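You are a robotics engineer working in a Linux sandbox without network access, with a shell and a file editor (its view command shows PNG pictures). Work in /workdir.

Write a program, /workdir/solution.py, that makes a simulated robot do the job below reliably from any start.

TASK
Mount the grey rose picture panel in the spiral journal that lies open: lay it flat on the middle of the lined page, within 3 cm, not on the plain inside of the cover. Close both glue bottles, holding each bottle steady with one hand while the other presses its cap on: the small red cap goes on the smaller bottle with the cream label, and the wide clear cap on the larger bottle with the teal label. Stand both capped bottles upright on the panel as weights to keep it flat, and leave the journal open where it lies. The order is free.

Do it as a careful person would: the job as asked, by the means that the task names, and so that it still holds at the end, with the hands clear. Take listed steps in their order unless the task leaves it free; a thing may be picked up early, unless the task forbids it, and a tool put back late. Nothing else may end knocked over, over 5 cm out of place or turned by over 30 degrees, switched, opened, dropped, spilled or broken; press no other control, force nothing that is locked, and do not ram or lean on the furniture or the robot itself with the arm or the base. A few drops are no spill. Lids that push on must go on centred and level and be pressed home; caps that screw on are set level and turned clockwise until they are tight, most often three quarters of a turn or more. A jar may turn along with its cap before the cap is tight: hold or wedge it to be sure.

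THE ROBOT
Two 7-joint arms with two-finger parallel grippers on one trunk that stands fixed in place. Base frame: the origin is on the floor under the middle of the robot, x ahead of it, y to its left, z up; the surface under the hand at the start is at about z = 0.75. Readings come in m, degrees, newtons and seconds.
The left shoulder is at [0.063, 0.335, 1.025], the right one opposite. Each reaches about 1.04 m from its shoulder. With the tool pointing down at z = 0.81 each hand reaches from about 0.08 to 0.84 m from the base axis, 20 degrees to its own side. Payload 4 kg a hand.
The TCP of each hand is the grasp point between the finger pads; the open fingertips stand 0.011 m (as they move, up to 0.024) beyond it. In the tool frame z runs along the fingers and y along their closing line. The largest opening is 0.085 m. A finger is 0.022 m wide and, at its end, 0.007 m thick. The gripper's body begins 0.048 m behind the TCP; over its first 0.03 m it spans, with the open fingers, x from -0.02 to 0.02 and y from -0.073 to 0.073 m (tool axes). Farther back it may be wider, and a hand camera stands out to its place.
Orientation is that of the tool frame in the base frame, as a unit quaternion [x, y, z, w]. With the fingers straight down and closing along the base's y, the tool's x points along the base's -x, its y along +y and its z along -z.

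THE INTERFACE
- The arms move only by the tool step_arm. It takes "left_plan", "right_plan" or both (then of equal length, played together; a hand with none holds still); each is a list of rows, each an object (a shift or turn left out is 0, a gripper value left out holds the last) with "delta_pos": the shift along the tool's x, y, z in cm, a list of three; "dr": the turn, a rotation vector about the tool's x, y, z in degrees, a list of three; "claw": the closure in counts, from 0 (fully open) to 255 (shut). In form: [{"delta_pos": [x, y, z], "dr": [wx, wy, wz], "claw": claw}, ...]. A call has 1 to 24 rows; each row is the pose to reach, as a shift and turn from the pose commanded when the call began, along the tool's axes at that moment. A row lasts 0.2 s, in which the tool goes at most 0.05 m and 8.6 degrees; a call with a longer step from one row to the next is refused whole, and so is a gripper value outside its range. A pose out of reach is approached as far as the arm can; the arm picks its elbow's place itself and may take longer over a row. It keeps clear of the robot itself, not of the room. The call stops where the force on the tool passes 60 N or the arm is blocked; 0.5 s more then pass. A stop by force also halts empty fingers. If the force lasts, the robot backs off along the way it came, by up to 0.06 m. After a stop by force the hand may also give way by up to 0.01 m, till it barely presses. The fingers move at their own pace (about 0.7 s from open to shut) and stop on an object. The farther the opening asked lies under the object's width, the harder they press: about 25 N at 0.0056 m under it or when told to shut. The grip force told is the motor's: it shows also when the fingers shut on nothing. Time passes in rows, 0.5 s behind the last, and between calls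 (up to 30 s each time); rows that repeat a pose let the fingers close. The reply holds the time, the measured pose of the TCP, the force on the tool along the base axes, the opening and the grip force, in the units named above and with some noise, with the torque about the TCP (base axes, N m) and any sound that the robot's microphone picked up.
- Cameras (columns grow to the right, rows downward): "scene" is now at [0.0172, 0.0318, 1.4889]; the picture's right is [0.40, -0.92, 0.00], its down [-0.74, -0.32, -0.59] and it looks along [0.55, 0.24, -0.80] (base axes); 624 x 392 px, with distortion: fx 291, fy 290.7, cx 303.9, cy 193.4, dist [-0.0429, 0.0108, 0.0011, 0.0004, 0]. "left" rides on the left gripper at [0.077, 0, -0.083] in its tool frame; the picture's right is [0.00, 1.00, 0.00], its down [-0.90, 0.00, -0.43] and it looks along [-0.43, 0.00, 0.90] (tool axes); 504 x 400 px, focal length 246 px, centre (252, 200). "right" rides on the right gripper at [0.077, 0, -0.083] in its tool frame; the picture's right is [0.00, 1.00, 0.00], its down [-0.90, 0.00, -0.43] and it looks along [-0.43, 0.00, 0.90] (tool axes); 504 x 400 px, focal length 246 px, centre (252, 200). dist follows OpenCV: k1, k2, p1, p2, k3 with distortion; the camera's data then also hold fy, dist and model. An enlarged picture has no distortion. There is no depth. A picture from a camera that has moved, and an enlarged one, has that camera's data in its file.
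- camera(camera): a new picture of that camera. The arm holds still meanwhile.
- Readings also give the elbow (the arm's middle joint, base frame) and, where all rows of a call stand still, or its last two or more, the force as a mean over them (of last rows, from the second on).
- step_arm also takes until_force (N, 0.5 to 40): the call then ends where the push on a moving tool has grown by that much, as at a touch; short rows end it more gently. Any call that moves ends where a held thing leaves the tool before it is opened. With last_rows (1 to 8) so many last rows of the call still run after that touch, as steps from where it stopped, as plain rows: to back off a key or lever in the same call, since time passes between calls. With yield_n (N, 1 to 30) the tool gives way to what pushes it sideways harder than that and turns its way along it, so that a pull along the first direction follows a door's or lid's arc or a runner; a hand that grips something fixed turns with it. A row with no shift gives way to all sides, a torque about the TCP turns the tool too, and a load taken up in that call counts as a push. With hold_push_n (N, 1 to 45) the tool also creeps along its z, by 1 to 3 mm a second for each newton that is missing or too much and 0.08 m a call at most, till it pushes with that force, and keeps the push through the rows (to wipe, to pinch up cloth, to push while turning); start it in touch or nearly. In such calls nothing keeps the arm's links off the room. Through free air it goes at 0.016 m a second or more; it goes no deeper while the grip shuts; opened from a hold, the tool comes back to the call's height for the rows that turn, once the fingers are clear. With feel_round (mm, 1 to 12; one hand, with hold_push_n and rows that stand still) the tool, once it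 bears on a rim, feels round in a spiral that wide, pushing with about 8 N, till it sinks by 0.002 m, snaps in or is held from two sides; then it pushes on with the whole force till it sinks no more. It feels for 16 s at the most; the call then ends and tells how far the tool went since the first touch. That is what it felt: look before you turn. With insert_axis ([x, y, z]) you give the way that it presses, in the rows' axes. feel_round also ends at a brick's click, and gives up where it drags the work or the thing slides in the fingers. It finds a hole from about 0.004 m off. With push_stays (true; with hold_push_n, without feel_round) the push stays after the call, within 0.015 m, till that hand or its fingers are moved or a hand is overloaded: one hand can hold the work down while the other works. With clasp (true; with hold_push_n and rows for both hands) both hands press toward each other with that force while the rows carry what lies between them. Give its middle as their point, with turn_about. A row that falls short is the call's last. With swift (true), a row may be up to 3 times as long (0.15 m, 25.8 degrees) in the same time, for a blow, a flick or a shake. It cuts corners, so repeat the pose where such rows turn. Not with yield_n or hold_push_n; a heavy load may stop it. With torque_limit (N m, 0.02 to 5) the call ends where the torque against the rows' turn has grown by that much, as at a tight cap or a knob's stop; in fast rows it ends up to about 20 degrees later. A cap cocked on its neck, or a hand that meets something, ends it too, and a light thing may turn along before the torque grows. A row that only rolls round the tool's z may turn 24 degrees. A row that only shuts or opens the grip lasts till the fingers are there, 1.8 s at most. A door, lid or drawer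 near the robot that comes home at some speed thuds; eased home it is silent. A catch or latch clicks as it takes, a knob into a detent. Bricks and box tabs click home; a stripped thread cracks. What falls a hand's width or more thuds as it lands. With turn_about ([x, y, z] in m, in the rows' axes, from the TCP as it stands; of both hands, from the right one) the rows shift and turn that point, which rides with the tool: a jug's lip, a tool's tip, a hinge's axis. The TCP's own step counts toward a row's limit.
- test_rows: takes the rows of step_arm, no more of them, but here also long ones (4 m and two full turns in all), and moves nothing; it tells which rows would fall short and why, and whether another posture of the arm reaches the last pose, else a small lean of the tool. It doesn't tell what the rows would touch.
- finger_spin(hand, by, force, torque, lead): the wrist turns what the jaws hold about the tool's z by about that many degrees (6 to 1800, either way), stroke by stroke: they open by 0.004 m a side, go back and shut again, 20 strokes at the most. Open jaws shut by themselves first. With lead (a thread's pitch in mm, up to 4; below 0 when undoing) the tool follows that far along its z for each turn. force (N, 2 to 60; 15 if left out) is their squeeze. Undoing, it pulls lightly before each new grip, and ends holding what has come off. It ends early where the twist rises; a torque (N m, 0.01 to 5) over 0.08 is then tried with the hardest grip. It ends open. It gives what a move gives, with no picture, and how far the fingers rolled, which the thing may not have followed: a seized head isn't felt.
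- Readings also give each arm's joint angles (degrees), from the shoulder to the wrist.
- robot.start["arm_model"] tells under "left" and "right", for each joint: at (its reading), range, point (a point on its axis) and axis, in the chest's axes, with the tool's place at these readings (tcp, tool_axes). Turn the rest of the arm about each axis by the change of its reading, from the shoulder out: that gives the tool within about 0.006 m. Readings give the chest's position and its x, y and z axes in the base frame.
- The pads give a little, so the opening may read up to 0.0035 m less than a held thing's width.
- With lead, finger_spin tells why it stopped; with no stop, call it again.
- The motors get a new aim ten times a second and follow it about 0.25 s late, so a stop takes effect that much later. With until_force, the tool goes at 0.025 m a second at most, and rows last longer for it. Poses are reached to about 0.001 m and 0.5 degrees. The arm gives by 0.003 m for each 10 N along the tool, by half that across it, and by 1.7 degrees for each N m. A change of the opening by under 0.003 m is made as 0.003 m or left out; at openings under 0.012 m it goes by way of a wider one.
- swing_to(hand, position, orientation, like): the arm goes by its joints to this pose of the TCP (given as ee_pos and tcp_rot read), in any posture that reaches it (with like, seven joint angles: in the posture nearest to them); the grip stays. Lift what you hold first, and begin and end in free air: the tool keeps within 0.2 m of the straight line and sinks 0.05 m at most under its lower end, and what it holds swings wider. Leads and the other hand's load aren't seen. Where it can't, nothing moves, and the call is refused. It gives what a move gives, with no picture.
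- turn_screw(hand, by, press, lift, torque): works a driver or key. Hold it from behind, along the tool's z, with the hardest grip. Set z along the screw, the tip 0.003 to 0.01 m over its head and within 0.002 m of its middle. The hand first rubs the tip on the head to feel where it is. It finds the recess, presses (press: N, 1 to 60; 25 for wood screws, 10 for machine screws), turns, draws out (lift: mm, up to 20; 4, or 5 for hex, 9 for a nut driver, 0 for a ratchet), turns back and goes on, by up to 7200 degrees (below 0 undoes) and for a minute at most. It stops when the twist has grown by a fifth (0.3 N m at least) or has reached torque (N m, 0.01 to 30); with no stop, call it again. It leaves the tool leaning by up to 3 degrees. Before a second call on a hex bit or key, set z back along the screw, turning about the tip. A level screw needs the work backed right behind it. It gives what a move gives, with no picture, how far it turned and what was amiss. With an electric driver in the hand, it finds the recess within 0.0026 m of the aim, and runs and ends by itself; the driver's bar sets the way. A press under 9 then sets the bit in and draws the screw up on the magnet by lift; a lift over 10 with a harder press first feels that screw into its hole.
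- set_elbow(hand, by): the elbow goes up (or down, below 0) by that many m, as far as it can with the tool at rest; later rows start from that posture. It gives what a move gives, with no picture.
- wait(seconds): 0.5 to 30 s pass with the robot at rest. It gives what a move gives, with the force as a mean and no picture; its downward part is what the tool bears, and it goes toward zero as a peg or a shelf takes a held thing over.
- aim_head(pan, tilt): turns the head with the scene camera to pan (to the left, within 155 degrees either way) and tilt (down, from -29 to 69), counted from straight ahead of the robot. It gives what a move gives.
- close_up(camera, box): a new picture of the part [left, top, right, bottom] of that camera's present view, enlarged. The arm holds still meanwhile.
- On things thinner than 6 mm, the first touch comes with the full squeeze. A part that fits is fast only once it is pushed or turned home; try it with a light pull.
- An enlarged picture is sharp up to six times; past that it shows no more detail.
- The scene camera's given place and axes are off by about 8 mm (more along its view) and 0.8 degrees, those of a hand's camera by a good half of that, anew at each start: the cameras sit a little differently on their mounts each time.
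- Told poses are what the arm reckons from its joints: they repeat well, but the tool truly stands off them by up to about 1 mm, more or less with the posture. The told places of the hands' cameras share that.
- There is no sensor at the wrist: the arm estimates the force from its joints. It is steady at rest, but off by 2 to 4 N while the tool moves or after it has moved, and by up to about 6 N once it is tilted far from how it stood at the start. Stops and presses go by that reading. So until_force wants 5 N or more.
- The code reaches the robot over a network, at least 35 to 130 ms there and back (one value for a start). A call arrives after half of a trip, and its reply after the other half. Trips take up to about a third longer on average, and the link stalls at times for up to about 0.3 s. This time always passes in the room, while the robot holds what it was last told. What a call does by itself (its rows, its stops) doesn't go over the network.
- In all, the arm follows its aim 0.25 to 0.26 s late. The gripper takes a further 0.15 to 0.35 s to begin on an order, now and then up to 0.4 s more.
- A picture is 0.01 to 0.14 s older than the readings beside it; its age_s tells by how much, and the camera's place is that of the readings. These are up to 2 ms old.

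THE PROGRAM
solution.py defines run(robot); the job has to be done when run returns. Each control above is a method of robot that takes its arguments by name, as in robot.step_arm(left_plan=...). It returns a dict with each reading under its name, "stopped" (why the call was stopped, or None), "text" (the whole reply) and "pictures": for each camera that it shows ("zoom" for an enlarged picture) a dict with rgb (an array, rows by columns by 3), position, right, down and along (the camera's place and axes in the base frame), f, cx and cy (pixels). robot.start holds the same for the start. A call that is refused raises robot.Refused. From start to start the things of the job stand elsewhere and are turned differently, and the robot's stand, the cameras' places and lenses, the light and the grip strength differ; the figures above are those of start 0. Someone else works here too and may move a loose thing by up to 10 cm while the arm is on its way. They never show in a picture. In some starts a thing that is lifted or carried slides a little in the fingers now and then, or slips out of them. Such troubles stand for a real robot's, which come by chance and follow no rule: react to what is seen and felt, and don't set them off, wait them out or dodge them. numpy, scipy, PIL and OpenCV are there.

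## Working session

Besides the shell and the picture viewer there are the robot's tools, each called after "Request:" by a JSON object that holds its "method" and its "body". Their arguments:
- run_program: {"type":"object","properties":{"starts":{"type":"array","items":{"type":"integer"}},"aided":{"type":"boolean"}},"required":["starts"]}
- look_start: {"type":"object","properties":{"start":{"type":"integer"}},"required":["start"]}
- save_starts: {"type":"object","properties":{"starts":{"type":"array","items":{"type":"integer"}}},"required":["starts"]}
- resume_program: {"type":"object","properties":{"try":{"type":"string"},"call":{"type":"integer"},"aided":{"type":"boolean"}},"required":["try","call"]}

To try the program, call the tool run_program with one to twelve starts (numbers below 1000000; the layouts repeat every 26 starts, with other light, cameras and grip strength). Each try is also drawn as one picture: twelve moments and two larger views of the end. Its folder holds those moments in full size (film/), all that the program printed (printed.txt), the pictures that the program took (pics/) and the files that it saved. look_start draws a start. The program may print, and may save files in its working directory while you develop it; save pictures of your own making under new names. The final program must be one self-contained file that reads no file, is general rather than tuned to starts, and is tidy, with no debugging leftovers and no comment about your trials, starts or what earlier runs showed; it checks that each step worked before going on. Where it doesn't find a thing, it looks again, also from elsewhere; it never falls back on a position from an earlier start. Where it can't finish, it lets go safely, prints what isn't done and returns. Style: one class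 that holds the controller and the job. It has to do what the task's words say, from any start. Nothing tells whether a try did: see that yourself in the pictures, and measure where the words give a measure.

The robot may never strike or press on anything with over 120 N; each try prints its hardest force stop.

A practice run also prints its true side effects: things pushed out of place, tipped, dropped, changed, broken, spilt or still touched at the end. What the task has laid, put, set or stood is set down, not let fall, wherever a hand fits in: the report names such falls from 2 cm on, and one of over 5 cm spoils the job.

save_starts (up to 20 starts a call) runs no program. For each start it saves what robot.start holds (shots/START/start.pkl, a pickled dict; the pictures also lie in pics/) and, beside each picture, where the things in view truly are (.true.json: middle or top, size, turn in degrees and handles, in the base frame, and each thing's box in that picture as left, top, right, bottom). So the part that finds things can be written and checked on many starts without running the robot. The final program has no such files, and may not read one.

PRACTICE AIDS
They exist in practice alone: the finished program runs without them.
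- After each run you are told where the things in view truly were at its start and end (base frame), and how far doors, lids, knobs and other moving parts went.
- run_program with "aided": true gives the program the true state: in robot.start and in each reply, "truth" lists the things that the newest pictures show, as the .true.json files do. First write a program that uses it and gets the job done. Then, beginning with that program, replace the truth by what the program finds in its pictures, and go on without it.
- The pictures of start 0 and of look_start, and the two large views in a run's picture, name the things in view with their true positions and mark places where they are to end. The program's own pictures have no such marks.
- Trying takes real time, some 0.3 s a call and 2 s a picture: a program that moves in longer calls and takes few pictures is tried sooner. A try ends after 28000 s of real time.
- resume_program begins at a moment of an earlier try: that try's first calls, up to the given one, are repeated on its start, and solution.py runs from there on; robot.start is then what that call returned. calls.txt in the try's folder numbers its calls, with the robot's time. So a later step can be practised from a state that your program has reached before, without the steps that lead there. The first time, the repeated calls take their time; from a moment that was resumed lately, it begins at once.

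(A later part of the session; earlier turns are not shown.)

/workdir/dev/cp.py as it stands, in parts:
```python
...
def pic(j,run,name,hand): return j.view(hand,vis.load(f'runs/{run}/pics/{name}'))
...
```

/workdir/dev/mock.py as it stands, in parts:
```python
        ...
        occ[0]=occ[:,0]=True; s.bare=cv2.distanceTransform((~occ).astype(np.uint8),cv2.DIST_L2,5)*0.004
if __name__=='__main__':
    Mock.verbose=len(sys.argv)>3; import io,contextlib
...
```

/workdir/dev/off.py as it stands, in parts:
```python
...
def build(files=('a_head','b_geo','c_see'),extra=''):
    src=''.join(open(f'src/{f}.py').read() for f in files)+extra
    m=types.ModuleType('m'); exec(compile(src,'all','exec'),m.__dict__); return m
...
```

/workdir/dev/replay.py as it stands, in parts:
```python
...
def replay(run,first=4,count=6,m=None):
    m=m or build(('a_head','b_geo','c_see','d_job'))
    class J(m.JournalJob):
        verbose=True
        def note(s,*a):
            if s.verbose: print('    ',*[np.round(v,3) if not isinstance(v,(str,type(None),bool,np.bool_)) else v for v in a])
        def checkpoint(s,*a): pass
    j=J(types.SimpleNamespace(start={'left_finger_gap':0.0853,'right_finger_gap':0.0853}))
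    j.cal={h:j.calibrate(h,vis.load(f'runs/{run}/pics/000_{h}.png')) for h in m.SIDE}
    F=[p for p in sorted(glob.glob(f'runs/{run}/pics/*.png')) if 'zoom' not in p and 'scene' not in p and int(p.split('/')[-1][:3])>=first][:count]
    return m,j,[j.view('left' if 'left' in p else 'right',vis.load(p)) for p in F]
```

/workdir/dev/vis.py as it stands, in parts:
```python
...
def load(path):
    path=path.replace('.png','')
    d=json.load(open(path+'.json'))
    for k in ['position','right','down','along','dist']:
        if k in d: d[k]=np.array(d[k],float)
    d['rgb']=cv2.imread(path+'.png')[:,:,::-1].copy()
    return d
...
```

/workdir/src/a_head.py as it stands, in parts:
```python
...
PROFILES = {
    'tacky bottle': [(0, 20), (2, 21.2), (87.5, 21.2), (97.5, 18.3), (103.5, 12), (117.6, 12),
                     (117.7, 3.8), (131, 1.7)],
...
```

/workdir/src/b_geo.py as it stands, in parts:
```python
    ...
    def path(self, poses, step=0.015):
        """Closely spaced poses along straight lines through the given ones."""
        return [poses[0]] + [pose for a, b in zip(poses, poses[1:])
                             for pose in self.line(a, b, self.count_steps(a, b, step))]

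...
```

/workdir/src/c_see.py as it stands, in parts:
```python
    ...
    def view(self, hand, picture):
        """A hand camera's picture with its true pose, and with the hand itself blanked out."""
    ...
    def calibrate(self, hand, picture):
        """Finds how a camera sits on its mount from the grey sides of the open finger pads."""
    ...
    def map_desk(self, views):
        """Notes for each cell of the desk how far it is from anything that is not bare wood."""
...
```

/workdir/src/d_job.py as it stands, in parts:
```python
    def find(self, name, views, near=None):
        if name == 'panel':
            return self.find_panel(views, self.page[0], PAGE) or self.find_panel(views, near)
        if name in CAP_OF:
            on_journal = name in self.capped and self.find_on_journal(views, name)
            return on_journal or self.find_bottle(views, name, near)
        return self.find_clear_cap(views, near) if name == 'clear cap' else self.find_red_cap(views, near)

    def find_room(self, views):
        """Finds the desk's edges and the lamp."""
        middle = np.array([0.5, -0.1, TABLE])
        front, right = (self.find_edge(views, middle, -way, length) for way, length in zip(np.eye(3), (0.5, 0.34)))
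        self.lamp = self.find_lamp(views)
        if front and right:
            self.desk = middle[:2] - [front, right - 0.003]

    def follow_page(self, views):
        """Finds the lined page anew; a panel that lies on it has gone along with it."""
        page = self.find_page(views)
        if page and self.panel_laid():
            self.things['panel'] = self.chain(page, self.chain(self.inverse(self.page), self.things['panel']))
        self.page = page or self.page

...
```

```bash
cd /workdir && sed -n 1,340p src/d_job.py
```

```text
    def find(self, name, views, near=None):
        if name == 'panel':
            return self.find_panel(views, self.page[0], PAGE) or self.find_panel(views, near)
        if name in CAP_OF:
            on_journal = name in self.capped and self.find_on_journal(views, name)
            return on_journal or self.find_bottle(views, name, near)
        return self.find_clear_cap(views, near) if name == 'clear cap' else self.find_red_cap(views, near)

    def find_room(self, views):
        """Finds the desk's edges and the lamp."""
        middle = np.array([0.5, -0.1, TABLE])
        front, right = (self.find_edge(views, middle, -way, length) for way, length in zip(np.eye(3), (0.5, 0.34)))
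        self.lamp = self.find_lamp(views)
        if front and right:
            self.desk = middle[:2] - [front, right - 0.003]

    def follow_page(self, views):
        """Finds the lined page anew; a panel that lies on it has gone along with it."""
        page = self.find_page(views)
        if page and self.panel_laid():
            self.things['panel'] = self.chain(page, self.chain(self.inverse(self.page), self.things['panel']))
        self.page = page or self.page

    def look_from(self, poses):
        """A picture from each hand at its pose, or from as near to it as the hand gets."""
        with self.attempt():
            self.move_hands(poses)
        return [self.look(hand) for hand in poses]

    def journal_views(self):
        """Slanting views of the journal from both sides, which show the labels and caps of bottles on it."""
        turns = {'left': self.tool(-50, 45), 'right': self.tool(80, 50)}
        views = self.look_from({hand: (self.page[0] + 0.25 * UP - 0.35 * turn[:, 2] * [1, 1, 0], turn)
                                for hand, turn in turns.items()})
        self.hands_home()
        return views

    def survey(self):
        """Looks over the desk with both hands' cameras, also from elsewhere, until all things are found."""
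        self.hands_home()
        views, found = self.journal_views() if self.capped else [], {}
        wanted = [*CAP_OF] + [cap for name, cap in CAP_OF.items() if name not in self.capped]
        for sweep in SWEEPS:
            for place in sweep:
                views += self.look_from({hand: self.lookout(hand, place) for hand in SIDE})
            self.checkpoint('survey', views)
            if self.desk is None:
                self.find_room(views)
            self.follow_page(views)
            if self.desk is None or self.page is None:
                continue
            for name in wanted:
                found[name] = found.get(name) or self.find(name, views)
            found['panel'] = self.things['panel'] if self.weighted else found.get('panel') or self.find('panel', views)
            if all(found.values()):
                break
        for name in [name for name, pose in found.items() if not pose and name in (*CAP_OF, 'clear cap')]:
            found[name] = self.find_toppled(views, name)
        if found.get('clear cap') and 'clear cap' in self.handled:
            found['clear cap'] = self.closer_clear_cap(found['clear cap'])
        if found.get('red cap'):
            found['red cap'] = self.closer_red_cap(found['red cap'])
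        self.move_hands({hand: self.lookout(hand, HOME) for hand in SIDE})
        self.hands_home()
        if not found:
            raise RuntimeError('the journal or the edges of the desk were not found')
        self.unseen = {name: pose for name, pose in {**self.unseen, **self.things}.items()
                       if name in CAP_OF and not found[name]}
        self.things = {name: pose for name, pose in found.items() if pose}
        self.map_desk(views)
        self.note('survey', self.page[0], *[v for name, pose in self.things.items() for v in (name, pose[0])])

    def look_again(self, hand, name):
        """Finds a thing anew from where a hand is, and returns its pose."""
        was = self.things[name]
        pose = None
        if name != 'panel':
            top = self.profile(name)[0][-1]
            view = self.look(hand, was[0] + top / 2 * was[1][:, 2], top + 0.03)
            self.checkpoint('again', [view])
            pose, share = self.fit_round([view], name, was, 0.005, (0.006, 0.003, 0.0015))
            self.note('again', name, 1000 * (pose[0] - was[0]), share)
            pose = pose if share > 0.45 else None
        pose = pose or self.find(name, [self.look(hand)], was[0])
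        if pose is None:
            raise RuntimeError(f'the {name} is not where it was')
        self.things[name] = pose
        return pose

    # ------------------------------------------------------------------ taking and setting down

    def best_grasp(self, hand, name, grasps, but=()):
        """Of (pose, cost) pairs, the one in reach with the best mix of room and cost, and its room."""
        obstacles, best = self.obstacles(hand, (name, *but)), (-np.inf, None, -np.inf)
        for grasp, cost in sorted(grasps, key=lambda pair: pair[1]):
            if 0.03 - cost < best[0]:
                break
            poses = [self.backed(grasp, by) for by in (0, 0.03, 0.06, 0.1)]
            if self.in_reach(hand, poses[0]) and self.in_reach(hand, poses[-1]):
                room = self.apart(self.swept(hand, poses, OPENING[name]), obstacles).min()
                best = max(best, (min(room, 0.03) - cost, grasp, room), key=lambda entry: entry[0])
        return best[1:]

    def holding(self, name, foot, bearing):
        """The pose in which the right hand holds an upright bottle by its body."""
        turn = self.tool(bearing, 70)
        return foot + HOLD_HEIGHT[name] * UP - 0.003 * turn[:, 2], turn

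    def bottle_grasp(self, name, bearings=ANY_BEARING):
        foot = self.things[name][0]
        grasps = [(self.holding(name, foot, bearing), 0.0002 * abs(bearing - 60)) for bearing in bearings]
        return self.best_grasp('right', name, grasps)

    def toppled_grasp(self, name):
        """The grasp from above on a lying bottle that becomes the usual one when the bottle is turned upright."""
        bearing = self.bearing(self.things[name][1][:, 2])
        grasps = [(self.lying_grasp(name, self.tool(bearing, -20))[0], 0)] if -115 < bearing < 160 else []
        return self.best_grasp('right', name, grasps)

    def lying_grasp(self, name, turn):
        """The fingertips just over the desk on both sides of a lying thing, and how deep it would sit between them."""
        origin, axis = self.things[name][0], self.things[name][1][:, 2]
        radius, grip = self.profile(name)[1].max(), origin + (HOLD_HEIGHT.get(name, 0.018) - 0.01) * axis
        middle = grip + 0.007 * np.sign(axis @ turn[:, 0]) * turn[:, 0]
        lowest = middle[2] - 0.011 * abs(turn[2, 0]) - (radius + 0.009) * abs(turn[2, 1])
        depth = (lowest - origin[2] + radius) / -turn[2, 2]
        return (middle + (depth - self.fingertip(2 * radius)) * turn[:, 2] + 0.004 * UP, turn), depth

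    def cap_grasp(self, cap, but=()):
        """A grasp from above that leaves the cap's mouth free: a standing cap by its top, a lying one across."""
        mouth, axis = self.things[cap][0], self.things[cap][1][:, 2]
        grasps = []
        if axis[2] > 0.9:
            above = mouth + (self.fingertip(0) + self.profile(cap)[0][-1] - 0.016) * UP
            grasps = [((above, self.tool(bearing)), 0.0001 * abs(bearing - 45)) for bearing in range(-120, 150, 15)]
        elif -160 < self.bearing(axis) < 30:
            for roll in range(-12, 13, 2):
                turn = self.tool(self.bearing(axis), 2 + np.degrees(np.arcsin(axis[2])))
                grasp, depth = self.lying_grasp(cap, self.turned(self.unit(axis * [1, 1, 0]), roll) @ turn)
                grasps += [(grasp, -depth)] if depth > 0.004 else []
        return self.best_grasp('left', cap, grasps, but)

    def shifting_grasp(self, name, but=()):
        """Any grasp on a lying thing, with the hand leaning and askew as far as reach and room demand."""
        axis, grasps = self.things[name][1][:, 2], []
        for facing, skew, lean, roll in product((1, -1), range(-20, 21, 10), range(-20, 51, 10), range(-20, 21, 4)):
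            bearing = self.bearing(facing * axis) + skew
            turn = self.turned(self.turned(UP, bearing)[:, 0], roll) @ self.tool(bearing, lean)
            grasp, depth = self.lying_grasp(name, turn)
            if depth > 0.0015 and abs(bearing) < 130:
                grasps.append((grasp, 0.0002 * abs(skew) - 4 * min(depth, 0.4 * self.profile(name)[1].max() + 0.0033)))
        return self.best_grasp(HAND_FOR[name], name, grasps, but)

    def reach_for(self, hand, name, choose):
        """Brings the open fingers round a thing, looking again on the way in case it has been moved."""
        self.set_gap(hand, OPENING[name])
        for _ in range(3):
            grasp, room = choose(name)
            if room < 0.003:
                raise RuntimeError(f'no room or reach to take the {name}')
            self.travel(hand, self.backed(grasp, 0.1))
            for back in (0.04, 0.0):
                was, now = self.things[name], self.look_again(hand, name)
                if np.linalg.norm(now[0] - was[0]) > 0.012 or now[1][:, 2] @ was[1][:, 2] < 0.96:
                    break
                angle = 0 if self.upright(now) else self.bearing(now[1][:, 2]) - self.bearing(was[1][:, 2])
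                grasp = self.chain((now[0], self.turned(UP, angle)), (grasp[0] - was[0], grasp[1]))
                self.move(hand, self.backed(grasp, back), 0.015)
            else:
                return
            self.move(hand, self.backed(grasp, 0.1))
        raise RuntimeError(f'the {name} keeps changing its place')

    def grip(self, hand, name):
        self.set_gap(hand, 0)
        self.held[hand] = (name, self.chain(self.inverse(self.pose(hand)), self.things.pop(name)))
        self.taken[hand] = self.pose(hand)
        self.handled.add(name)
        self.note('grip', name, self.gap(hand) * 1000, 1000 * self.held[hand][1][0])
        if self.lost(hand):
            raise RuntimeError(f'the {name} is not in the fingers')

    def in_hand(self, hand):
        return self.chain(self.pose(hand), self.held[hand][1])

    def release(self, hand):
        """Opens the fingers, gently at first, and draws them back."""
        name = self.held[hand][0]
        self.things[name] = self.in_hand(hand)
        del self.held[hand]
        self.set_gap(hand, self.gap(hand) + 0.012)
        self.move(hand, self.backed(self.pose(hand), 0.07), 0.015)

    def take_bottle(self, name):
        grasp, room = self.bottle_grasp(name)
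        if grasp and room < 0.008:
            self.make_room(self.swept('right', [grasp, self.backed(grasp, 0.1)]), name)
        self.grip_bottle(name)

    def grip_bottle(self, name, bearings=ANY_BEARING):
        if self.pose('right')[1][2, 2] < -0.5:
            self.swing('right', (np.array([0.62, -0.1, 1.03]), self.tool(45, 70)), 'level')
        self.reach_for('right', name, lambda _: self.bottle_grasp(name, bearings))
        self.grip('right', name)

    def set_bottle(self, foot, bearing, height):
        """Brings the lifted bottle upright to a height over a place, and sets it down there."""
        name = self.held['right'][0]
        self.travel('right', self.raised(self.holding(name, foot, bearing), height), low=True)
        self.touch('right', height, 7)
        self.note('down', name, 1000 * (self.in_hand('right')[0] - foot))
        self.release('right')
        self.things[name] = (foot, np.eye(3))

    def carry_bottle(self, foot, bearing):
        """Carries the held bottle to a place, just high enough to clear things even if it slides."""
        level = self.in_hand('right')[0][2]
        lift = max(foot[2], level, TABLE + 0.008) + 0.031
        self.move('right', self.raised(self.pose('right'), lift - level), 0.01)
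        self.set_bottle(foot, bearing, lift - foot[2])

    def stand_up(self, name):
        """Takes a toppled bottle from above, turns it upright low over the desk and sets it down."""
        if self.toppled_grasp(name)[1] < 0.003:
            return self.shift(name, self.page[0][:2] + [0.1, -0.3])
        self.lift(name, self.toppled_grasp)
        self.move('right', self.raised(self.pose('right'), HOLD_HEIGHT[name] - 0.015), 0.01)
        foot, bearing = self.parking_place(name)
        self.travel('right', (np.r_[foot[:2], self.pose('right')[0][2]], self.tool(35, 30)), low=True)
        self.set_bottle(foot, bearing, 0.039)

    def free_spots(self, name, ideal):
        """Bare places on the desk for a bottle, the nearest to an ideal one first."""
        spots = self.area(0.004, TABLE)[::4, ::4][self.bare[::4, ::4] > 0.034]
        others = [pose[0] for other, pose in self.things.items() if other != name]
        spots = spots[cdist(spots, others).min(1) > 0.09] if others else spots
        return spots[np.argsort(np.linalg.norm(spots[:, :2] - ideal, axis=1))]

    def can_hold(self, name, foot, bearing, room):
        """Whether the right hand has the reach and the room to set a bottle down and draw back."""
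        poses = [self.backed(self.holding(name, foot, bearing), by) for by in (0, 0.05, 0.1)]
        return all(self.in_reach('right', pose) for pose in poses) and self.apart(
            self.placed(self.hand_balls(0.055), poses), self.obstacles('right', (name,))).min() > room

    def parking_place(self, name, wanted=None):
        """A bare spot for the held bottle, out of the way of the wanted balls, and the hand's bearing there."""
        for foot, bearing in product(self.free_spots(name, self.page[0][:2] + [0.27, -0.22]), (60, 40, 80, 20)):
            balls = self.placed(self.thing_balls(name), [(foot, np.eye(3))])
            if (wanted is None or self.apart(balls, wanted)[0] > 0.04) and self.can_hold(name, foot, bearing, 0.02):
                return foot, bearing
        raise RuntimeError(f'no place to set the {name} down')

    def make_room(self, wanted, but=None):
        """Sets aside any bottle that stands among the balls where a hand or its load has to go."""
        for name in CAP_OF:
            if name == but or name not in self.things or self.on_panel(name) or not self.upright(self.things[name]):
                continue
            if self.apart(self.placed(self.thing_balls(name), [self.things[name]]), wanted)[0] < 0.012:
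                self.note('park', name)
                self.grip_bottle(name)
                self.carry_bottle(*self.parking_place(name, wanted))

    def room_for(self, name, choose, but=None):
        """Sets aside the bottles that stand in the way of a grasp on a thing, and returns that grasp."""
        grasp, room = choose(name, (but,))
        if grasp is None:
            raise RuntimeError(f'the {name} is out of reach')
        if room < 0.008:
            self.make_room(self.swept(HAND_FOR[name], [grasp, self.backed(grasp, 0.1)], OPENING[name]), but)
        return choose(name, (but,))[0]

    def lift(self, name, choose):
        """Takes a thing from above; where it lies, the fingertips first feel for the desk."""
        hand = HAND_FOR[name]
        self.reach_for(hand, name, choose)
        if not self.upright(self.things[name]):
            self.set_gap(hand, 2 * self.profile(name)[1].max() + 0.005)
            self.touch(hand, 0.004, 5)
        self.grip(hand, name)
        self.move(hand, self.raised(self.pose(hand), 0.018), 0.006)

    def shift(self, name, ideal):
        """Lays a lying thing on a bare spot where the fingers can come straight down, its top turned to the right."""
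        hand = HAND_FOR[name]
        self.room_for(name, self.shifting_grasp)
        self.lift(name, self.shifting_grasp)
        in_hand = self.held[hand][1]
        forward = self.pose(hand)[1][:, 0] * np.sign(in_hand[1][0, 2])
        turn = self.turned(UP, np.clip(-self.bearing(self.turned(UP, 90) @ forward), -80, 80))
        turn = turn @ self.pose(hand)[1]
        for spot in self.free_spots(name, ideal):
            goal = (self.resting(name, spot, turn @ in_hand[1][:, 2])[0] + 0.02 * UP - turn @ in_hand[0], turn)
            room = self.apart(self.swept(hand, [goal, self.backed(goal, 0.07)]), self.obstacles(hand)).min()
            if room > 0.03 and self.in_reach(hand, goal) and self.in_reach(hand, (spot + 0.03 * UP, self.tool(0))):
                break
        else:
            raise RuntimeError(f'no place to lay the {name}')
        self.travel(hand, goal, low=True)
        self.touch(hand, 0.02, 5)
        self.release(hand)
        axis = self.unit(turn @ [np.sign(in_hand[1][0, 2]), 0, 0] * [1, 1, 0]) + self.things[name][1][:, 2] * UP
        self.things[name] = self.resting(name, spot, self.unit(axis))
        self.look_again(hand, name)

    # ------------------------------------------------------------------ the panel

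    def panel_frame(self):
        """The panel's pose, level and with its x away from the robot."""
        centre, turn = self.things['panel']
        return centre, self.turned(UP, (self.bearing(turn[:, 0]) + 90) % 180 - 90)

    def drag_poses(self, goal):
        """The fingertips' way on top of the panel: first to the goal's distance from the robot, then to the right.

        The panel follows their turn only while it slides, so the last stretch is made long enough for that.
        """
        frame = self.panel_frame()
        facing = -90 if self.bearing(frame[1][:, 0]) > -20 else 90
        press = np.array([0, 0.02, self.fingertip(0.066)]), self.tool(facing)
        side = max(frame[0][1], goal[0][1] + 0.003 * self.span(frame, goal)[1])
        corner = np.array([goal[0][0], side, frame[0][2]]), frame[1]
        return [self.chain(pose, press) for pose in (frame, corner, goal)]

    def drag_panel(self, hand, goal):
        """Draws the panel toward a goal under two fingertips, and looks how far it has followed them."""
        for _ in range(3):
            way = self.drag_poses(goal)
            load = ('panel', self.chain(self.inverse(way[0]), self.panel_frame()))
            self.make_room(self.swept(hand, self.path(way), 0.066, load))
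            if self.span(self.pose(hand), way[0])[1] > 60:
                self.go_home(hand)
            self.set_gap(hand, 0.066)
            self.travel(hand, self.raised(way[0], 0.17))
            if self.span(self.things['panel'], self.look_again(hand, 'panel'))[0] < 0.015:
                break
        first, *way = self.drag_poses(goal)
        height = 0.024 if self.off_journal(first[0]) < PANEL_HALF[0] + 0.02 else 0.012
        self.travel(hand, self.raised(first, height))
        if not self.touch(hand, height, 5):
```

```bash
cd /workdir && sed -n 340,662p src/d_job.py
```

```text
        if not self.touch(hand, height, 5):
            raise RuntimeError('the fingertips did not meet the panel')
        self.call('step_arm', **{hand + '_plan': [{}] * 3}, hold_push_n=9)
        for position, turn in way:
            self.move(hand, (np.r_[position[:2], self.pose(hand)[0][2]], turn), 0.008, hold_push_n=9)
        self.things['panel'] = goal
        self.move(hand, self.raised(self.pose(hand), 0.02), 0.01)
        self.move(hand, self.raised(self.pose(hand), 0.15))
        self.look_again(hand, 'panel')

    def edge_place(self):
        """The panel's pose with a long side over the desk's right edge."""
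        x = np.clip(0.41, self.desk[0] + 0.1, self.desk[0] + 0.18)
        return np.array([x, self.desk[1] + PANEL_HALF[1] - 0.037, TABLE + 0.001]), np.eye(3)

    def overhangs(self):
        offset, turn = self.chain(self.inverse(self.edge_place()), self.panel_frame())
        self.note('overhang', 1000 * offset, self.bearing(turn[:, 0]))
        return abs(offset[0]) < 0.03 and offset[1] < 0.011 and abs(self.bearing(turn[:, 0])) < 14

    def panel_grasp(self, centre, turn):
        """Fingers level with the desk's top, one over and one under the panel's overhanging side."""
        pinch = np.r_[(centre - (PANEL_HALF[1] - 0.02) * turn[:, 1])[:2], TABLE + 0.0005]
        for skew in range(2, 26, 4):
            grasp = self.backed((pinch, self.tool(self.bearing(turn[:, 1]) - skew, 90, 90)), self.fingertip(0))
            if self.in_reach('right', grasp) and self.in_reach('right', self.backed(grasp, 0.05)):
                return grasp
        raise RuntimeError('the panel is out of reach at the edge')

    def laying_pose(self, in_hand):
        """The tool's pose when the panel slopes down to the page with its far side in place."""
        slope = self.page[1] @ self.turned([1, 0, 0], -35)
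        far = self.page[0] + PANEL_HALF[1] * self.page[1][:, 1] + 0.0025 * UP
        return self.chain((far - PANEL_HALF[1] * slope[:, 1], slope), self.inverse(in_hand))

    def carrying_poses(self, frame):
        """The grasp on the panel where it overhangs, and the ends of its way over the desk to the page."""
        grasp = self.panel_grasp(*frame)
        above = self.raised(self.laying_pose(self.chain(self.inverse(grasp), frame)), 0.028)
        return grasp, (np.r_[grasp[0][:2], above[0][2]], above[1]), above

    def bring_to_edge(self):
        """Clears the panel's whole way of bottles and draws it part way over the desk's edge."""
        goal = self.edge_place()
        grasp, *way = self.carrying_poses(goal)
        self.make_room(self.swept('right', self.path([*way, self.raised(way[-1], -0.028)]), 0.017,
                                  ('panel', self.chain(self.inverse(grasp), goal))))
        for _ in range(5):
            if self.overhangs():
                return
            self.drag_panel('right', goal)
        raise RuntimeError('the panel did not come to overhang the edge')

    def lay_panel(self):
        """Takes the overhanging panel by its faces, slopes it onto the page and draws the fingers out."""
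        hand, toward = 'right', self.page[1][:, 1]
        self.things['panel'] = self.panel_frame()
        grasp, lifted, above = self.carrying_poses(self.things['panel'])
        self.go_home(hand)
        self.set_gap(hand, OPENING['panel'])
        steep = self.turned(grasp[1][:, 0] * np.sign(np.cross(grasp[1][:, 0], grasp[1][:, 2])[2]), -45) @ grasp[1]
        self.travel(hand, (self.backed(grasp, 0.08)[0] + 0.11 * UP, steep))
        self.move(hand, self.backed(grasp, 0.05))
        self.move(hand, grasp, 0.015)
        self.grip(hand, 'panel')
        self.move(hand, self.raised(grasp, 0.03), 0.01)
        self.travel(hand, lifted, low=True)
        self.travel(hand, above, low=True)
        self.move(hand, self.raised(above, -0.028), 0.006)
        del self.held[hand]
        self.set_gap(hand, 0.0168)
        turn = above[1]
        under = turn[:, 1] * -np.sign(turn[2, 1])
        tip = self.page[0] - (PANEL_HALF[1] - 0.013) * toward + 0.004 * UP
        resting = self.backed((tip - 0.016 * under, turn), self.fingertip(0))
        self.move(hand, resting, 0.006)
        self.move(hand, (resting[0] - 0.03 * toward, turn), 0.004)
        self.move(hand, self.raised(self.pose(hand), 0.05), 0.02)

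    def place_panel(self):
        if self.off_journal(self.things['panel'][0]) < 0:
            self.drag_panel('left', (self.page[0] + 0.001 * UP, self.panel_frame()[1]))
        else:
            self.bring_to_edge()
            self.checkpoint('pushed')
            self.lay_panel()

    # ------------------------------------------------------------------ the bottles

    def capping_pose(self, in_hand, mouth, bearing):
        """The left hand's pose with the cap upright, its camera facing the hand that holds the bottle."""
        turn = self.along(UP, in_hand[1][:, 2])
        facing = bearing if turn[2, 2] < -0.7 else bearing - 180
        turn = self.turned(UP, facing - self.bearing(turn @ [1, 0, 1])) @ turn
        return mouth - turn @ in_hand[0], turn

    def capping_bearing(self, name, foot, fetch):
        """The holding hand's bearing with which both hands have room to cap a bottle at a spot, if there is one."""
        cap = CAP_OF[name]
        load = (cap, self.chain(self.inverse(fetch), self.things[cap]))
        for bearing in (55, 40, 70, 85) if self.upright(self.things[cap]) else (70, 60, 80):
            poses = [self.capping_pose(load[1], foot + (SEAT_HEIGHT[name] + by) * UP, bearing) for by in (0, 0.05)]
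            poses.append(self.backed(poses[0], 0.07))
            if not all(self.in_reach('left', pose) for pose in poses) or not self.can_hold(name, foot, bearing, 0.02):
                continue
            capping = self.apart(self.swept('left', poses, 0.03, load), self.obstacles('left', (name, cap, 'right')))
            grasp = self.holding(name, foot, bearing)
            holding = self.swept('right', [grasp], load=(name, self.chain(self.inverse(grasp), (foot, np.eye(3)))))
            fetching = self.apart(self.swept('left', [fetch, self.backed(fetch, 0.1)], OPENING[cap]), holding)
            if min(*capping, *fetching) > 0.025:
                return bearing
        return None

    def bring_to_cap(self, name, fetch):
        """Stands a bottle where it can be capped, unless it is there, and returns the bearing to hold it from."""
        ideal = self.page[0][:2] + ([0.13, -0.27] if self.upright(self.things[CAP_OF[name]]) else [0.21, -0.22])
        foot = self.things[name][0]
        bearing = np.linalg.norm(foot[:2] - ideal) < 0.07 and self.capping_bearing(name, foot, fetch)
        if bearing:
            return bearing
        self.take_bottle(name)
        for foot in self.free_spots(name, ideal):
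            bearing = self.capping_bearing(name, foot, fetch)
            if bearing:
                self.note('station', foot, bearing)
                self.carry_bottle(foot, bearing)
                return bearing
        raise RuntimeError(f'no place to cap the {name}')

    def check_red_cap(self):
        """Makes sure that both ends of the held red cap still show where the fingers took it."""
        origin, turn = self.in_hand('left')
        view = self.look('left', origin + 0.014 * turn[:, 2], 0.07)
        view['rgb'] = view['whole']
        points, normals = self.outline('red cap', turn.T @ (view['eye'] - origin))
        inner, outer = (origin + (points + by * normals) @ turn.T for by in (-0.004, 0.004))
        contrast = self.contrast(view, inner, outer, 'redness')[np.argsort(normals[:, 2])]
        self.note('sight', np.median(contrast[:3]), np.median(contrast[-3:]))
        if not min(np.median(contrast[:3]), np.median(contrast[-3:])) > 0.35:
            raise RuntimeError('the red cap has shifted in the fingers')

    def press_down(self, name):
        """Presses the held cap down on the held bottle, harder if it does not snap home at once."""
        for push in (14, 24):
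            self.move('left', self.raised(self.pose('left'), -0.016), 0.0016, until_force=push)
            self.note('press', 1000 * (self.in_hand('left')[0] - self.in_hand('right')[0]), self.state['left_ft_force'])
            if name in self.closed:
                return

    def put_cap_on(self, name, bearing):
        """Brings the cap over the held bottle's nozzle and presses it down until it snaps home."""
        def over(height, aside=0.0):
            mouth = self.in_hand('right')[0] + height * UP + aside * self.turned(UP, bearing)[:, 1]
            return self.capping_pose(self.held['left'][1], mouth, bearing)

        seat, top = SEAT_HEIGHT[name], self.profile(name)[0][-1]
        self.travel('left', over(top + 0.02, 0.06), low=True)
        self.move('left', over(top + 0.02), 0.015)
        if name == 'paper bottle' and self.pose('left')[1][2, 2] > -0.7:
            self.check_red_cap()
        self.capped.add(name)
        self.move('left', over(top + 0.001), 0.008)
        self.touch('left', top - seat - 0.004, 5)
        self.note('touch', 1000 * (self.in_hand('left')[0] - self.in_hand('right')[0]))
        if (self.in_hand('left')[0] - self.in_hand('right')[0])[2] > seat + 0.005:
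            down = self.pose('left')[1].T @ -UP
            self.call('step_arm', left_plan=[{}] * 4, hold_push_n=12, feel_round=3, insert_axis=down.tolist())
        self.press_down(name)
        if name not in self.closed:
            raise RuntimeError(f'the cap did not snap onto the {name}')

    def leave_cap(self):
        cap = self.held['left'][0]
        self.release('left')
        del self.things[cap]
        self.go_home('left')

    def close_bottle(self, name):
        """Caps a bottle on the bare desk; the right hand holds it throughout and afterwards."""
        cap = CAP_OF[name]
        for _ in range(3):
            if not self.upright(self.things[cap]) and self.cap_grasp(cap, CAP_OF)[0] is None:
                self.shift(cap, self.page[0][:2] + [0.27, -0.14])
        self.go_home('left')
        self.checkpoint('shifted')
        bearing = self.bring_to_cap(name, self.room_for(cap, self.cap_grasp, name))
        self.grip_bottle(name, (bearing, bearing + 5, bearing + 10))
        self.checkpoint('held')
        self.lift(cap, self.cap_grasp)
        self.put_cap_on(name, bearing)
        self.leave_cap()
        self.checkpoint('capped')

    def press_again(self, name):
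        """Feels for the cap on a bottle where it is in doubt, and presses it home if it is there."""
        cap = CAP_OF[name]
        self.take_bottle(name)
        mouth = self.in_hand('right')[0] + SEAT_HEIGHT[name] * UP
        grasp = (mouth + (self.fingertip(0) + self.profile(cap)[0][-1] - 0.012) * UP,
                 self.tool(self.bearing(self.pose('right')[1][:, 2])))
        self.set_gap('left', OPENING[cap])
        self.travel('left', self.raised(grasp, 0.04))
        self.move('left', grasp, 0.01)
        self.things[cap] = (mouth, np.eye(3))
        self.capped.discard(name)
        self.grip('left', cap)
        self.capped.add(name)
        self.press_down(name)
        self.closed.add(name)
        self.leave_cap()

    def stand_on_panel(self, name):
        if 'right' not in self.held:
            self.take_bottle(name)
        for room, place, bearing in product((0.012, 0.004), ON_PANEL, (70, 80, 60, 90, 50, 100)):
            foot = self.chain(self.panel_frame(), (np.array([*place, 0]), np.eye(3)))[0]
            if self.can_hold(name, foot, bearing, room):
                break
        else:
            raise RuntimeError(f'no room for the {name} on the panel')
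        self.carry_bottle(foot, bearing)
        self.weighted = True

    # ------------------------------------------------------------------ the job

    def panel_laid(self):
        return 'panel' in self.things and np.linalg.norm(self.page[0] - self.things['panel'][0]) < 0.02

    def on_panel(self, name):
        if name not in self.things or 'panel' not in self.things:
            return False
        offset = self.chain(self.inverse(self.things['panel']), self.things[name])[0]
        return bool(np.all(np.abs(offset) < [PANEL_HALF[0] - 0.015, PANEL_HALF[1] - 0.015, 0.008]))

    def undone(self):
        """What is left to do, by the latest look."""
        return ([] if self.panel_laid() else ['lay the panel on the lined page']) + [
            task for name in CAP_OF for task, done in ((f'cap the {name}', name in self.closed),
                                                       (f'stand the {name} on the panel', self.on_panel(name)))
            if not done]

    def next_step(self):
        """Does the first part of the job whose things were found."""
        for name in CAP_OF:
            if name in self.things and not self.upright(self.things[name]):
                return self.stand_up(name)
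        if 'panel' in self.things and not self.panel_laid():
            return self.place_panel()
        for name, cap in CAP_OF.items():
            if name not in self.things:
                continue
            if name not in self.closed:
                (self.close_bottle if cap in self.things else self.press_again)(name)
            elif self.on_panel(name) or not self.panel_laid():
                continue
            if name in self.closed and self.panel_laid() and not self.on_panel(name):
                self.stand_on_panel(name)
            return
        raise RuntimeError('not all things were found')

    def put_back(self, hand):
        """Takes a hand's load back over the place where it last stood.

        A bottle that has slipped through onto its foot is only eased back until it leans no more.
        """
        name, start, now = self.held[hand][0], self.taken[hand], self.pose(hand)
        if name in CAP_OF and self.lost(hand):
            back = (start[0] - now[0]) * [1, 1, 0]
            self.move(hand, (now[0] + min(np.linalg.norm(back), 0.012) * self.unit(back), now[1]), 0.004)
        elif self.span(now, start)[0] > 0.006:
            height = now[0][2] - start[0][2]
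            over = 0.06 if hand == 'left' else max(height + 0.005, 0.04)
            self.move(hand, self.raised(now, 0.05 if hand == 'left' else over - height), 0.01)
            self.capped -= {bottle for bottle, cap in CAP_OF.items() if cap == name and not self.lost(hand)}
            self.travel(hand, self.raised(start, over), low=True)

    def put_down(self, hand):
        """Lowers a hand's load; one that has slipped only as far as the first touch."""
        height = self.pose(hand)[0][2] - self.taken[hand][0][2]
        if self.held[hand][0] == 'panel':
            self.move(hand, self.raised(self.pose(hand), -height), 0.004)
        elif height > 0.003 and self.lost(hand):
            self.move(hand, self.raised(self.pose(hand), -height), 0.004, until_force=8)
        elif height > 0.003:
            self.touch(hand, height, 6)

    def let_go(self):
        """Frees both hands, setting down what they still hold."""
        for hand in [hand for hand in SIDE if hand in self.held]:
            for step in (self.put_back, self.put_down):
                if self.gap(hand) > 0.0005:
                    with self.attempt():
                        step(hand)
            with self.attempt():
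                self.release(hand)

    def prepare(self):
        """Calibrates the hands' cameras and rolls the wrists to the middle of their range."""
        calibrated = {hand: self.calibrate(hand, self.robot.start['pictures'][hand]) for hand in SIDE}
        rolls = {hand: -side * self.state[hand + '_joint angles'][6] for hand, side in SIDE.items()}
        self.call('step_arm', **{hand + '_plan': [{'dr': [0, 0, rolls[hand] * row / 8]} for row in range(1, 9)]
                                 for hand in SIDE})
        for hand in SIDE:
            self.move(hand, self.lookout(hand, HOME))
            if not calibrated[hand]:
                self.calibrate(hand, self.call('camera', camera=hand)['pictures'][hand])

    def run(self):
        with self.attempt():
            self.prepare()
        for rounds_left in reversed(range(ROUNDS)):
            with self.attempt():
                self.survey()
                if not self.undone() or not rounds_left:
                    break
                self.checkpoint('step')
                self.next_step()
            self.let_go()
        print('Not done: ' + '; '.join(self.undone()) if self.undone() else 'The job is done.')


def run(robot):
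    JournalJob(robot).run()
```

```bash
cd /workdir && sed -n 250,270p src/c_see.py && ls runs/036_start100/pics | head -30 && python3 - <<'E'
import cv2,glob,numpy as np
F=[p for p in sorted(glob.glob('runs/036_start100/pics/*.png')) if 'zoom' not in p and 'scene' not in p and int(p.split('/')[-1][:3])>=4][:6]
im=[cv2.imread(f) for f in F]
cv2.imwrite('v/s100.png',np.vstack([np.hstack(im[0::2]),np.hstack(im[1::2])]))
print(F)
E
```

```text
    def shows(self, views, points, kind):
        """The mean tone at points over the views that show them."""
        return self.mean(self.tones(views, points, kind), 0, empty=np.nan)

    def exposure(self, view):
        if 'exposure' not in view:
            colours = view['rgb'][::4, ::4].reshape(-1, 3)
            wood = colours[self.tone(colours, 'wood') == 1]
            view['exposure'] = np.clip(np.median(wood[:, 0]), 55, 140) if len(wood) > 200 else 95.0
        return view['exposure']

    def settle(self, views, name, guess, width):
        """Fits a pale round thing from a guess. Returns its pose and how well it fits each view on its own."""
        reaches = np.array([1.8, 1.1, 0.8]) * width
        pose = self.fit_round(views, name, guess, 0.01, reaches[:2])[0]
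        axis = pose[0] + np.outer([0, 0.5, 1], self.profile(name)[0][-1] * pose[1][:, 2])
        shares = [self.fit_round([view], name, pose, 0.005, reaches)[1] for view in views
                  if np.isfinite(self.probe(view, axis)).mean() > 0.5]
        self.note('candidate', name, pose[0], pose[1][:, 2], shares)
        return pose, self.mean(np.array(shares)) ** 2

000_left.json
000_left.png
000_right.json
000_right.png
000_scene.json
000_scene.png
009_left.json
009_left.png
010_right.json
010_right.png
013_left.json
013_left.png
014_right.json
014_right.png
016_left.json
016_left.png
017_right.json
017_right.png
020_left.json
020_left.png
021_right.json
021_right.png
023_left.json
023_left.png
024_right.json
024_right.png
026_left.json
026_left.png
027_right.json
027_right.png
['runs/036_start100/pics/009_left.png', 'runs/036_start100/pics/010_right.png', 'runs/036_start100/pics/013_left.png', 'runs/036_start100/pics/014_right.png', 'runs/036_start100/pics/016_left.png', 'runs/036_start100/pics/017_right.png']
```

View /workdir/v/s100.png

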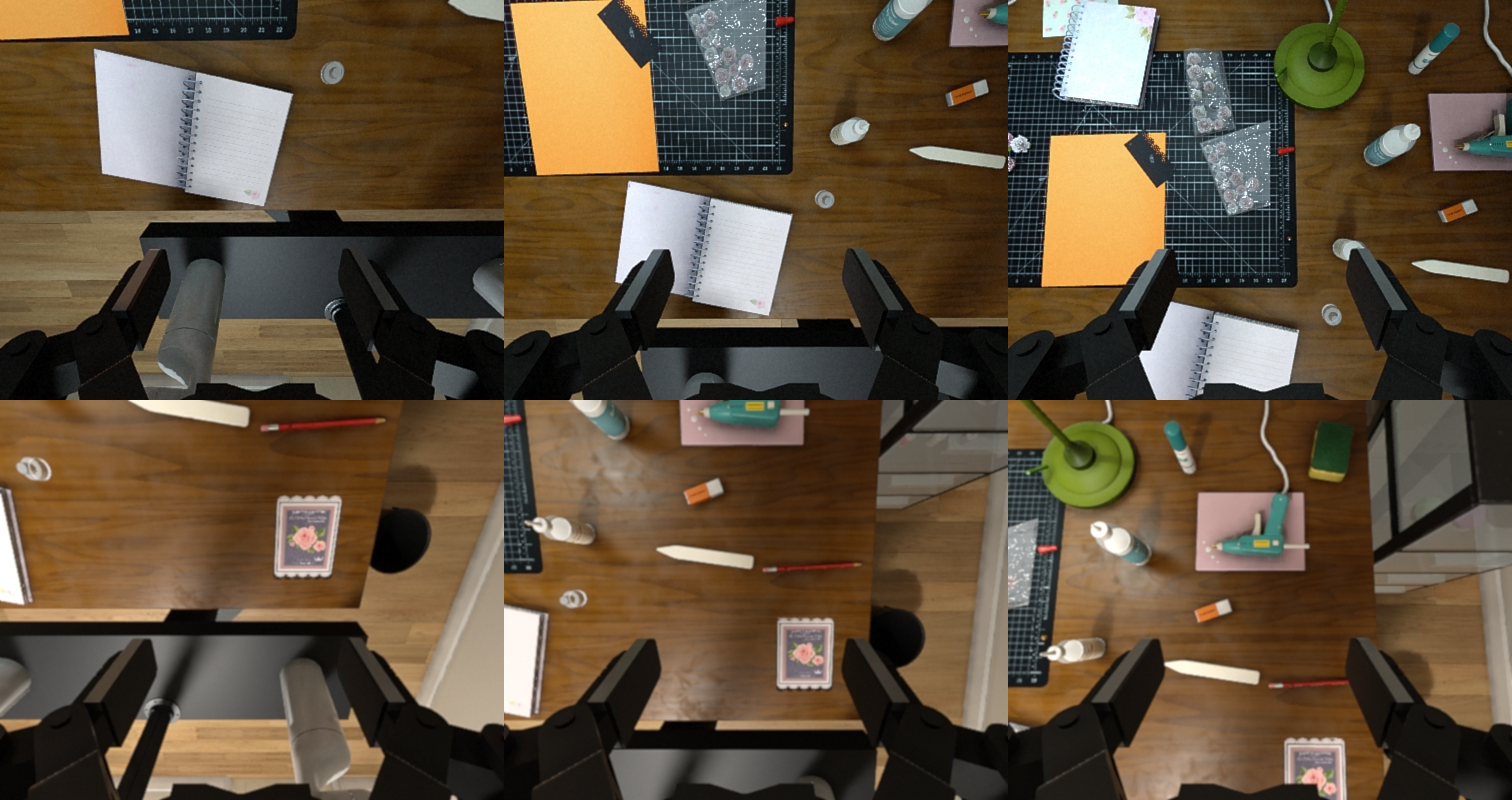

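```bash
cd /workdir && cat dev/off.py | head -40; cat dev/vis.py | head -30; ls runs/036_start100 | head; grep -n "true\|truth" -i runs/036_start100/printed.txt | head; python3 -c "
import pickle; print(pickle.load(open('/tmp/best.pkl','rb')))"; ls shots | head -50; ls runs | wc -l
```

```text
import sys,pickle,types,time,numpy as np,cv2
sys.path.insert(0,'dev')
np.set_printoptions(precision=4,suppress=True,linewidth=200)
def build(files=('a_head','b_geo','c_see'),extra=''):
    src=''.join(open(f'src/{f}.py').read() for f in files)+extra
    m=types.ModuleType('m'); exec(compile(src,'all','exec'),m.__dict__); return m
EXTRA='''
    verbose=False
    def note(self,*a):
        if self.verbose: print('    ',*[np.round(v,3) if not isinstance(v,str) else v for v in a])
'''
def job(m,start):
    return m.JournalJob(types.SimpleNamespace(start=start))
import numpy as np, cv2, json
def load(path):
    path=path.replace('.png','')
    d=json.load(open(path+'.json'))
    for k in ['position','right','down','along','dist']:
        if k in d: d[k]=np.array(d[k],float)
    d['rgb']=cv2.imread(path+'.png')[:,:,::-1].copy()
    return d
def project(pic,P):
    d=np.asarray(P,float)-pic['position']; z=d@pic['along']
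    x,y=(d@pic['right'])/z,(d@pic['down'])/z
    if 'dist' in pic:
        k1,k2,p1,p2,k3=pic['dist']; r2=x*x+y*y; s=1+k1*r2+k2*r2**2+k3*r2**3
        x,y=x*s+2*p1*x*y+p2*(r2+2*x*x), y*s+p1*(r2+2*y*y)+2*p2*x*y
    uv=np.stack([pic['cx']+pic['f']*x,pic['cy']+pic.get('fy',pic['f'])*y],-1)
    uv[z<=0.01]=-1e4
    return uv
def ray(pic,u,v):
    x,y=(u-pic['cx'])/pic['f'],(v-pic['cy'])/pic.get('fy',pic['f'])
    if 'dist' in pic:
        x,y=cv2.undistortPoints(np.array([[[x,y]]],float),np.eye(3),pic['dist'])[0,0]
    r=pic['along']+x*pic['right']+y*pic['down']; return r/np.linalg.norm(r)
def onz(pic,u,v,z):
    r=ray(pic,u,v); return pic['position']+r*(z-pic['position'][2])/r[2]
def tri(obs):
    A=np.zeros((3,3));b=np.zeros(3)
    for pic,u,v in obs:
        r=ray(pic,u,v);M=np.eye(3)-np.outer(r,r);A+=M;b+=M@pic['position']
    return np.linalg.solve(A,b)
def plane(pic,origin,eu,ev,w,h,res):
calls.txt
film
film.png
pics
printed.txt
solution.py
{1: '019_start1', 2: '018_start2', 3: '018_start3', 4: '018_start4', 10: '019_start10', 11: '019_start11', 5: '028_start5', 6: '019_start6', 7: '019_start7', 8: '019_start8', 9: '019_start9', 12: '022_start12', 13: '022_start13', 14: '025_start14', 15: '022_start15', 16: '022_start16', 17: '022_start17', 18: '025_start18', 19: '022_start19', 20: '028_start20', 21: '022_start21', 22: '024_start22', 23: '024_start23', 24: '024_start24', 25: '024_start25', 40: '025_start40', 41: '025_start41', 42: '025_start42', 43: '028_start43', 44: '026_start44', 45: '025_start45', 52: '028_start52', 53: '026_start53', 54: '026_start54', 55: '026_start55', 56: '026_start56', 57: '028_start57', 58: '028_start58', 59: '026_start59', 60: '026_start60', 100: '036_start100', 101: '036_start101', 102: '036_start102', 103: '036_start103', 104: '036_start104',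 105: '036_start105', 106: '036_start106', 107: '036_start107', 108: '036_start108', 109: '036_start109'}
0
1
10
11
12
13
14
15
16
17
18
19
2
20
21
22
23
24
25
26
27
28
29
3
30
31
32
33
34
35
36
37
38
39
4
5
6
7
8
9
101
```

```bash
cd /workdir && cat > dev/stress.py <<'E'
"""stress.py ref | stress.py SEED STRENGTH [names]: all finders on saved surveys with changed colour, exposure, blur and grain"""
import sys; sys.path.insert(0,'dev')
from cp import *
from multiprocessing import Pool
M=build(('a_head','b_geo','c_see','d_job'))
NAMES=['tacky bottle','paper bottle','clear cap','red cap','panel']
class J(M.JournalJob):
    verbose=False
    def note(s,*a):
        if s.verbose: print('    ',*[np.round(v,3) if not isinstance(v,(str,type(None),bool,np.bool_)) else v for v in a])
    def checkpoint(s,*a): pass
def spoil(pic,par,rng):
    if par is None: return pic
    gain,blur,noise=par; im=pic['rgb'].astype(np.float32)
    if blur>0.2: im=cv2.GaussianBlur(im,(0,0),blur)
    im=im*gain+rng.normal(0,noise,im.shape)
    return dict(pic,rgb=im.clip(0,255).astype(np.uint8))
def setup(run,seed=None,k=1.0,count=6):
    rng=np.random.default_rng([seed or 0,int(run.split('start')[1])])
    par={h:None if seed is None else ((1+k*rng.uniform(-0.06,0.06,3))*(1+k*rng.uniform(-0.2,0.2)),k*rng.uniform(0,0.6),k*rng.uniform(0,3)) for h in M.SIDE}
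    j=J(types.SimpleNamespace(start={'left_finger_gap':0.0853,'right_finger_gap':0.0853}))
    j.cal={h:j.calibrate(h,spoil(vis.load(f'runs/{run}/pics/000_{h}.png'),par[h],rng)) for h in M.SIDE}
    F=[p for p in sorted(glob.glob(f'runs/{run}/pics/*.png')) if 'zoom' not in p and 'scene' not in p and int(p.split('/')[-1][:3])>=4][:count]
    V=[j.view(h,spoil(vis.load(p),par[h],rng)) for p in F for h in ['left' if 'left' in p else 'right']]
    j.par=par
    return j,V
def one(a):
    run,seed,k,names=a
    j,V=setup(run,seed,k); out={'cal':j.cal,'mount':j.mount,'par':j.par}
    j.find_room(V); j.follow_page(V); out.update(desk=j.desk,lamp=j.lamp,page=j.page)
    if j.desk is None or j.page is None: return run,out
    for n in names: out[n]=j.find(n,V)
    j.map_desk(V); out['bare']=(j.bare>0.034).sum()
    return run,out
RUNS=list(pickle.load(open('/tmp/best.pkl','rb')).values())
if __name__=='__main__':
    if sys.argv[1]=='ref':
        R=dict(Pool(2).map(one,[(r,None,0,NAMES) for r in RUNS])); pickle.dump(R,open('/tmp/ref.pkl','wb'))
        for r,o in R.items():
            miss=[n for n in ['desk','lamp','page']+NAMES if o.get(n) is None]
            if miss: print(r,miss)
    else:
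        ref=pickle.load(open('/tmp/ref.pkl','rb')); names=sys.argv[3].split(',') if len(sys.argv)>3 else NAMES
        R=dict(Pool(2).map(one,[(r,int(sys.argv[1]),float(sys.argv[2]),names) for r in RUNS])); E={}
        for r,o in R.items():
            f=ref[r]; bad=[]
            for h in M.SIDE:
                if not o['cal'][h]: bad.append('cal '+h)
            for n,tol in [('desk',0.005),('lamp',0.03),('page',0.008)]+[(n,0.008) for n in names]:
                a,b=o.get(n),f.get(n)
                if a is None or b is None:
                    if a is None and b is not None: bad.append('miss '+n)
                    continue
                if isinstance(a,tuple):
                    h=0.0126 if n=='red cap' else 0
                    a,b=a[0]+h*a[1][:,2],b[0]+h*b[1][:,2]
                e=np.linalg.norm(a-b); E.setdefault(n,[]).append(e*1000)
                if e>tol: bad.append(f'{n} {e*1000:.0f}mm')
            if 'bare' in o and 'bare' in f and o['bare']<0.7*f['bare']: bad.append(f"bare {o['bare']}/{f['bare']}")
            if bad: print(r,bad,{h:(p[0].round(2),round(p[1],2)) for h,p in o['par'].items()})
        print({n:np.percentile(e,[50,95]).round(1).tolist() for n,e in E.items()})
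E
export OMP_NUM_THREADS=1; time python3 dev/stress.py ref
```

```text
025_start45 ['paper bottle']
036_start100 ['tacky bottle', 'paper bottle']
036_start106 ['clear cap']
real	4m14.900s
user	7m33.435s
sys	0m9.158s
```

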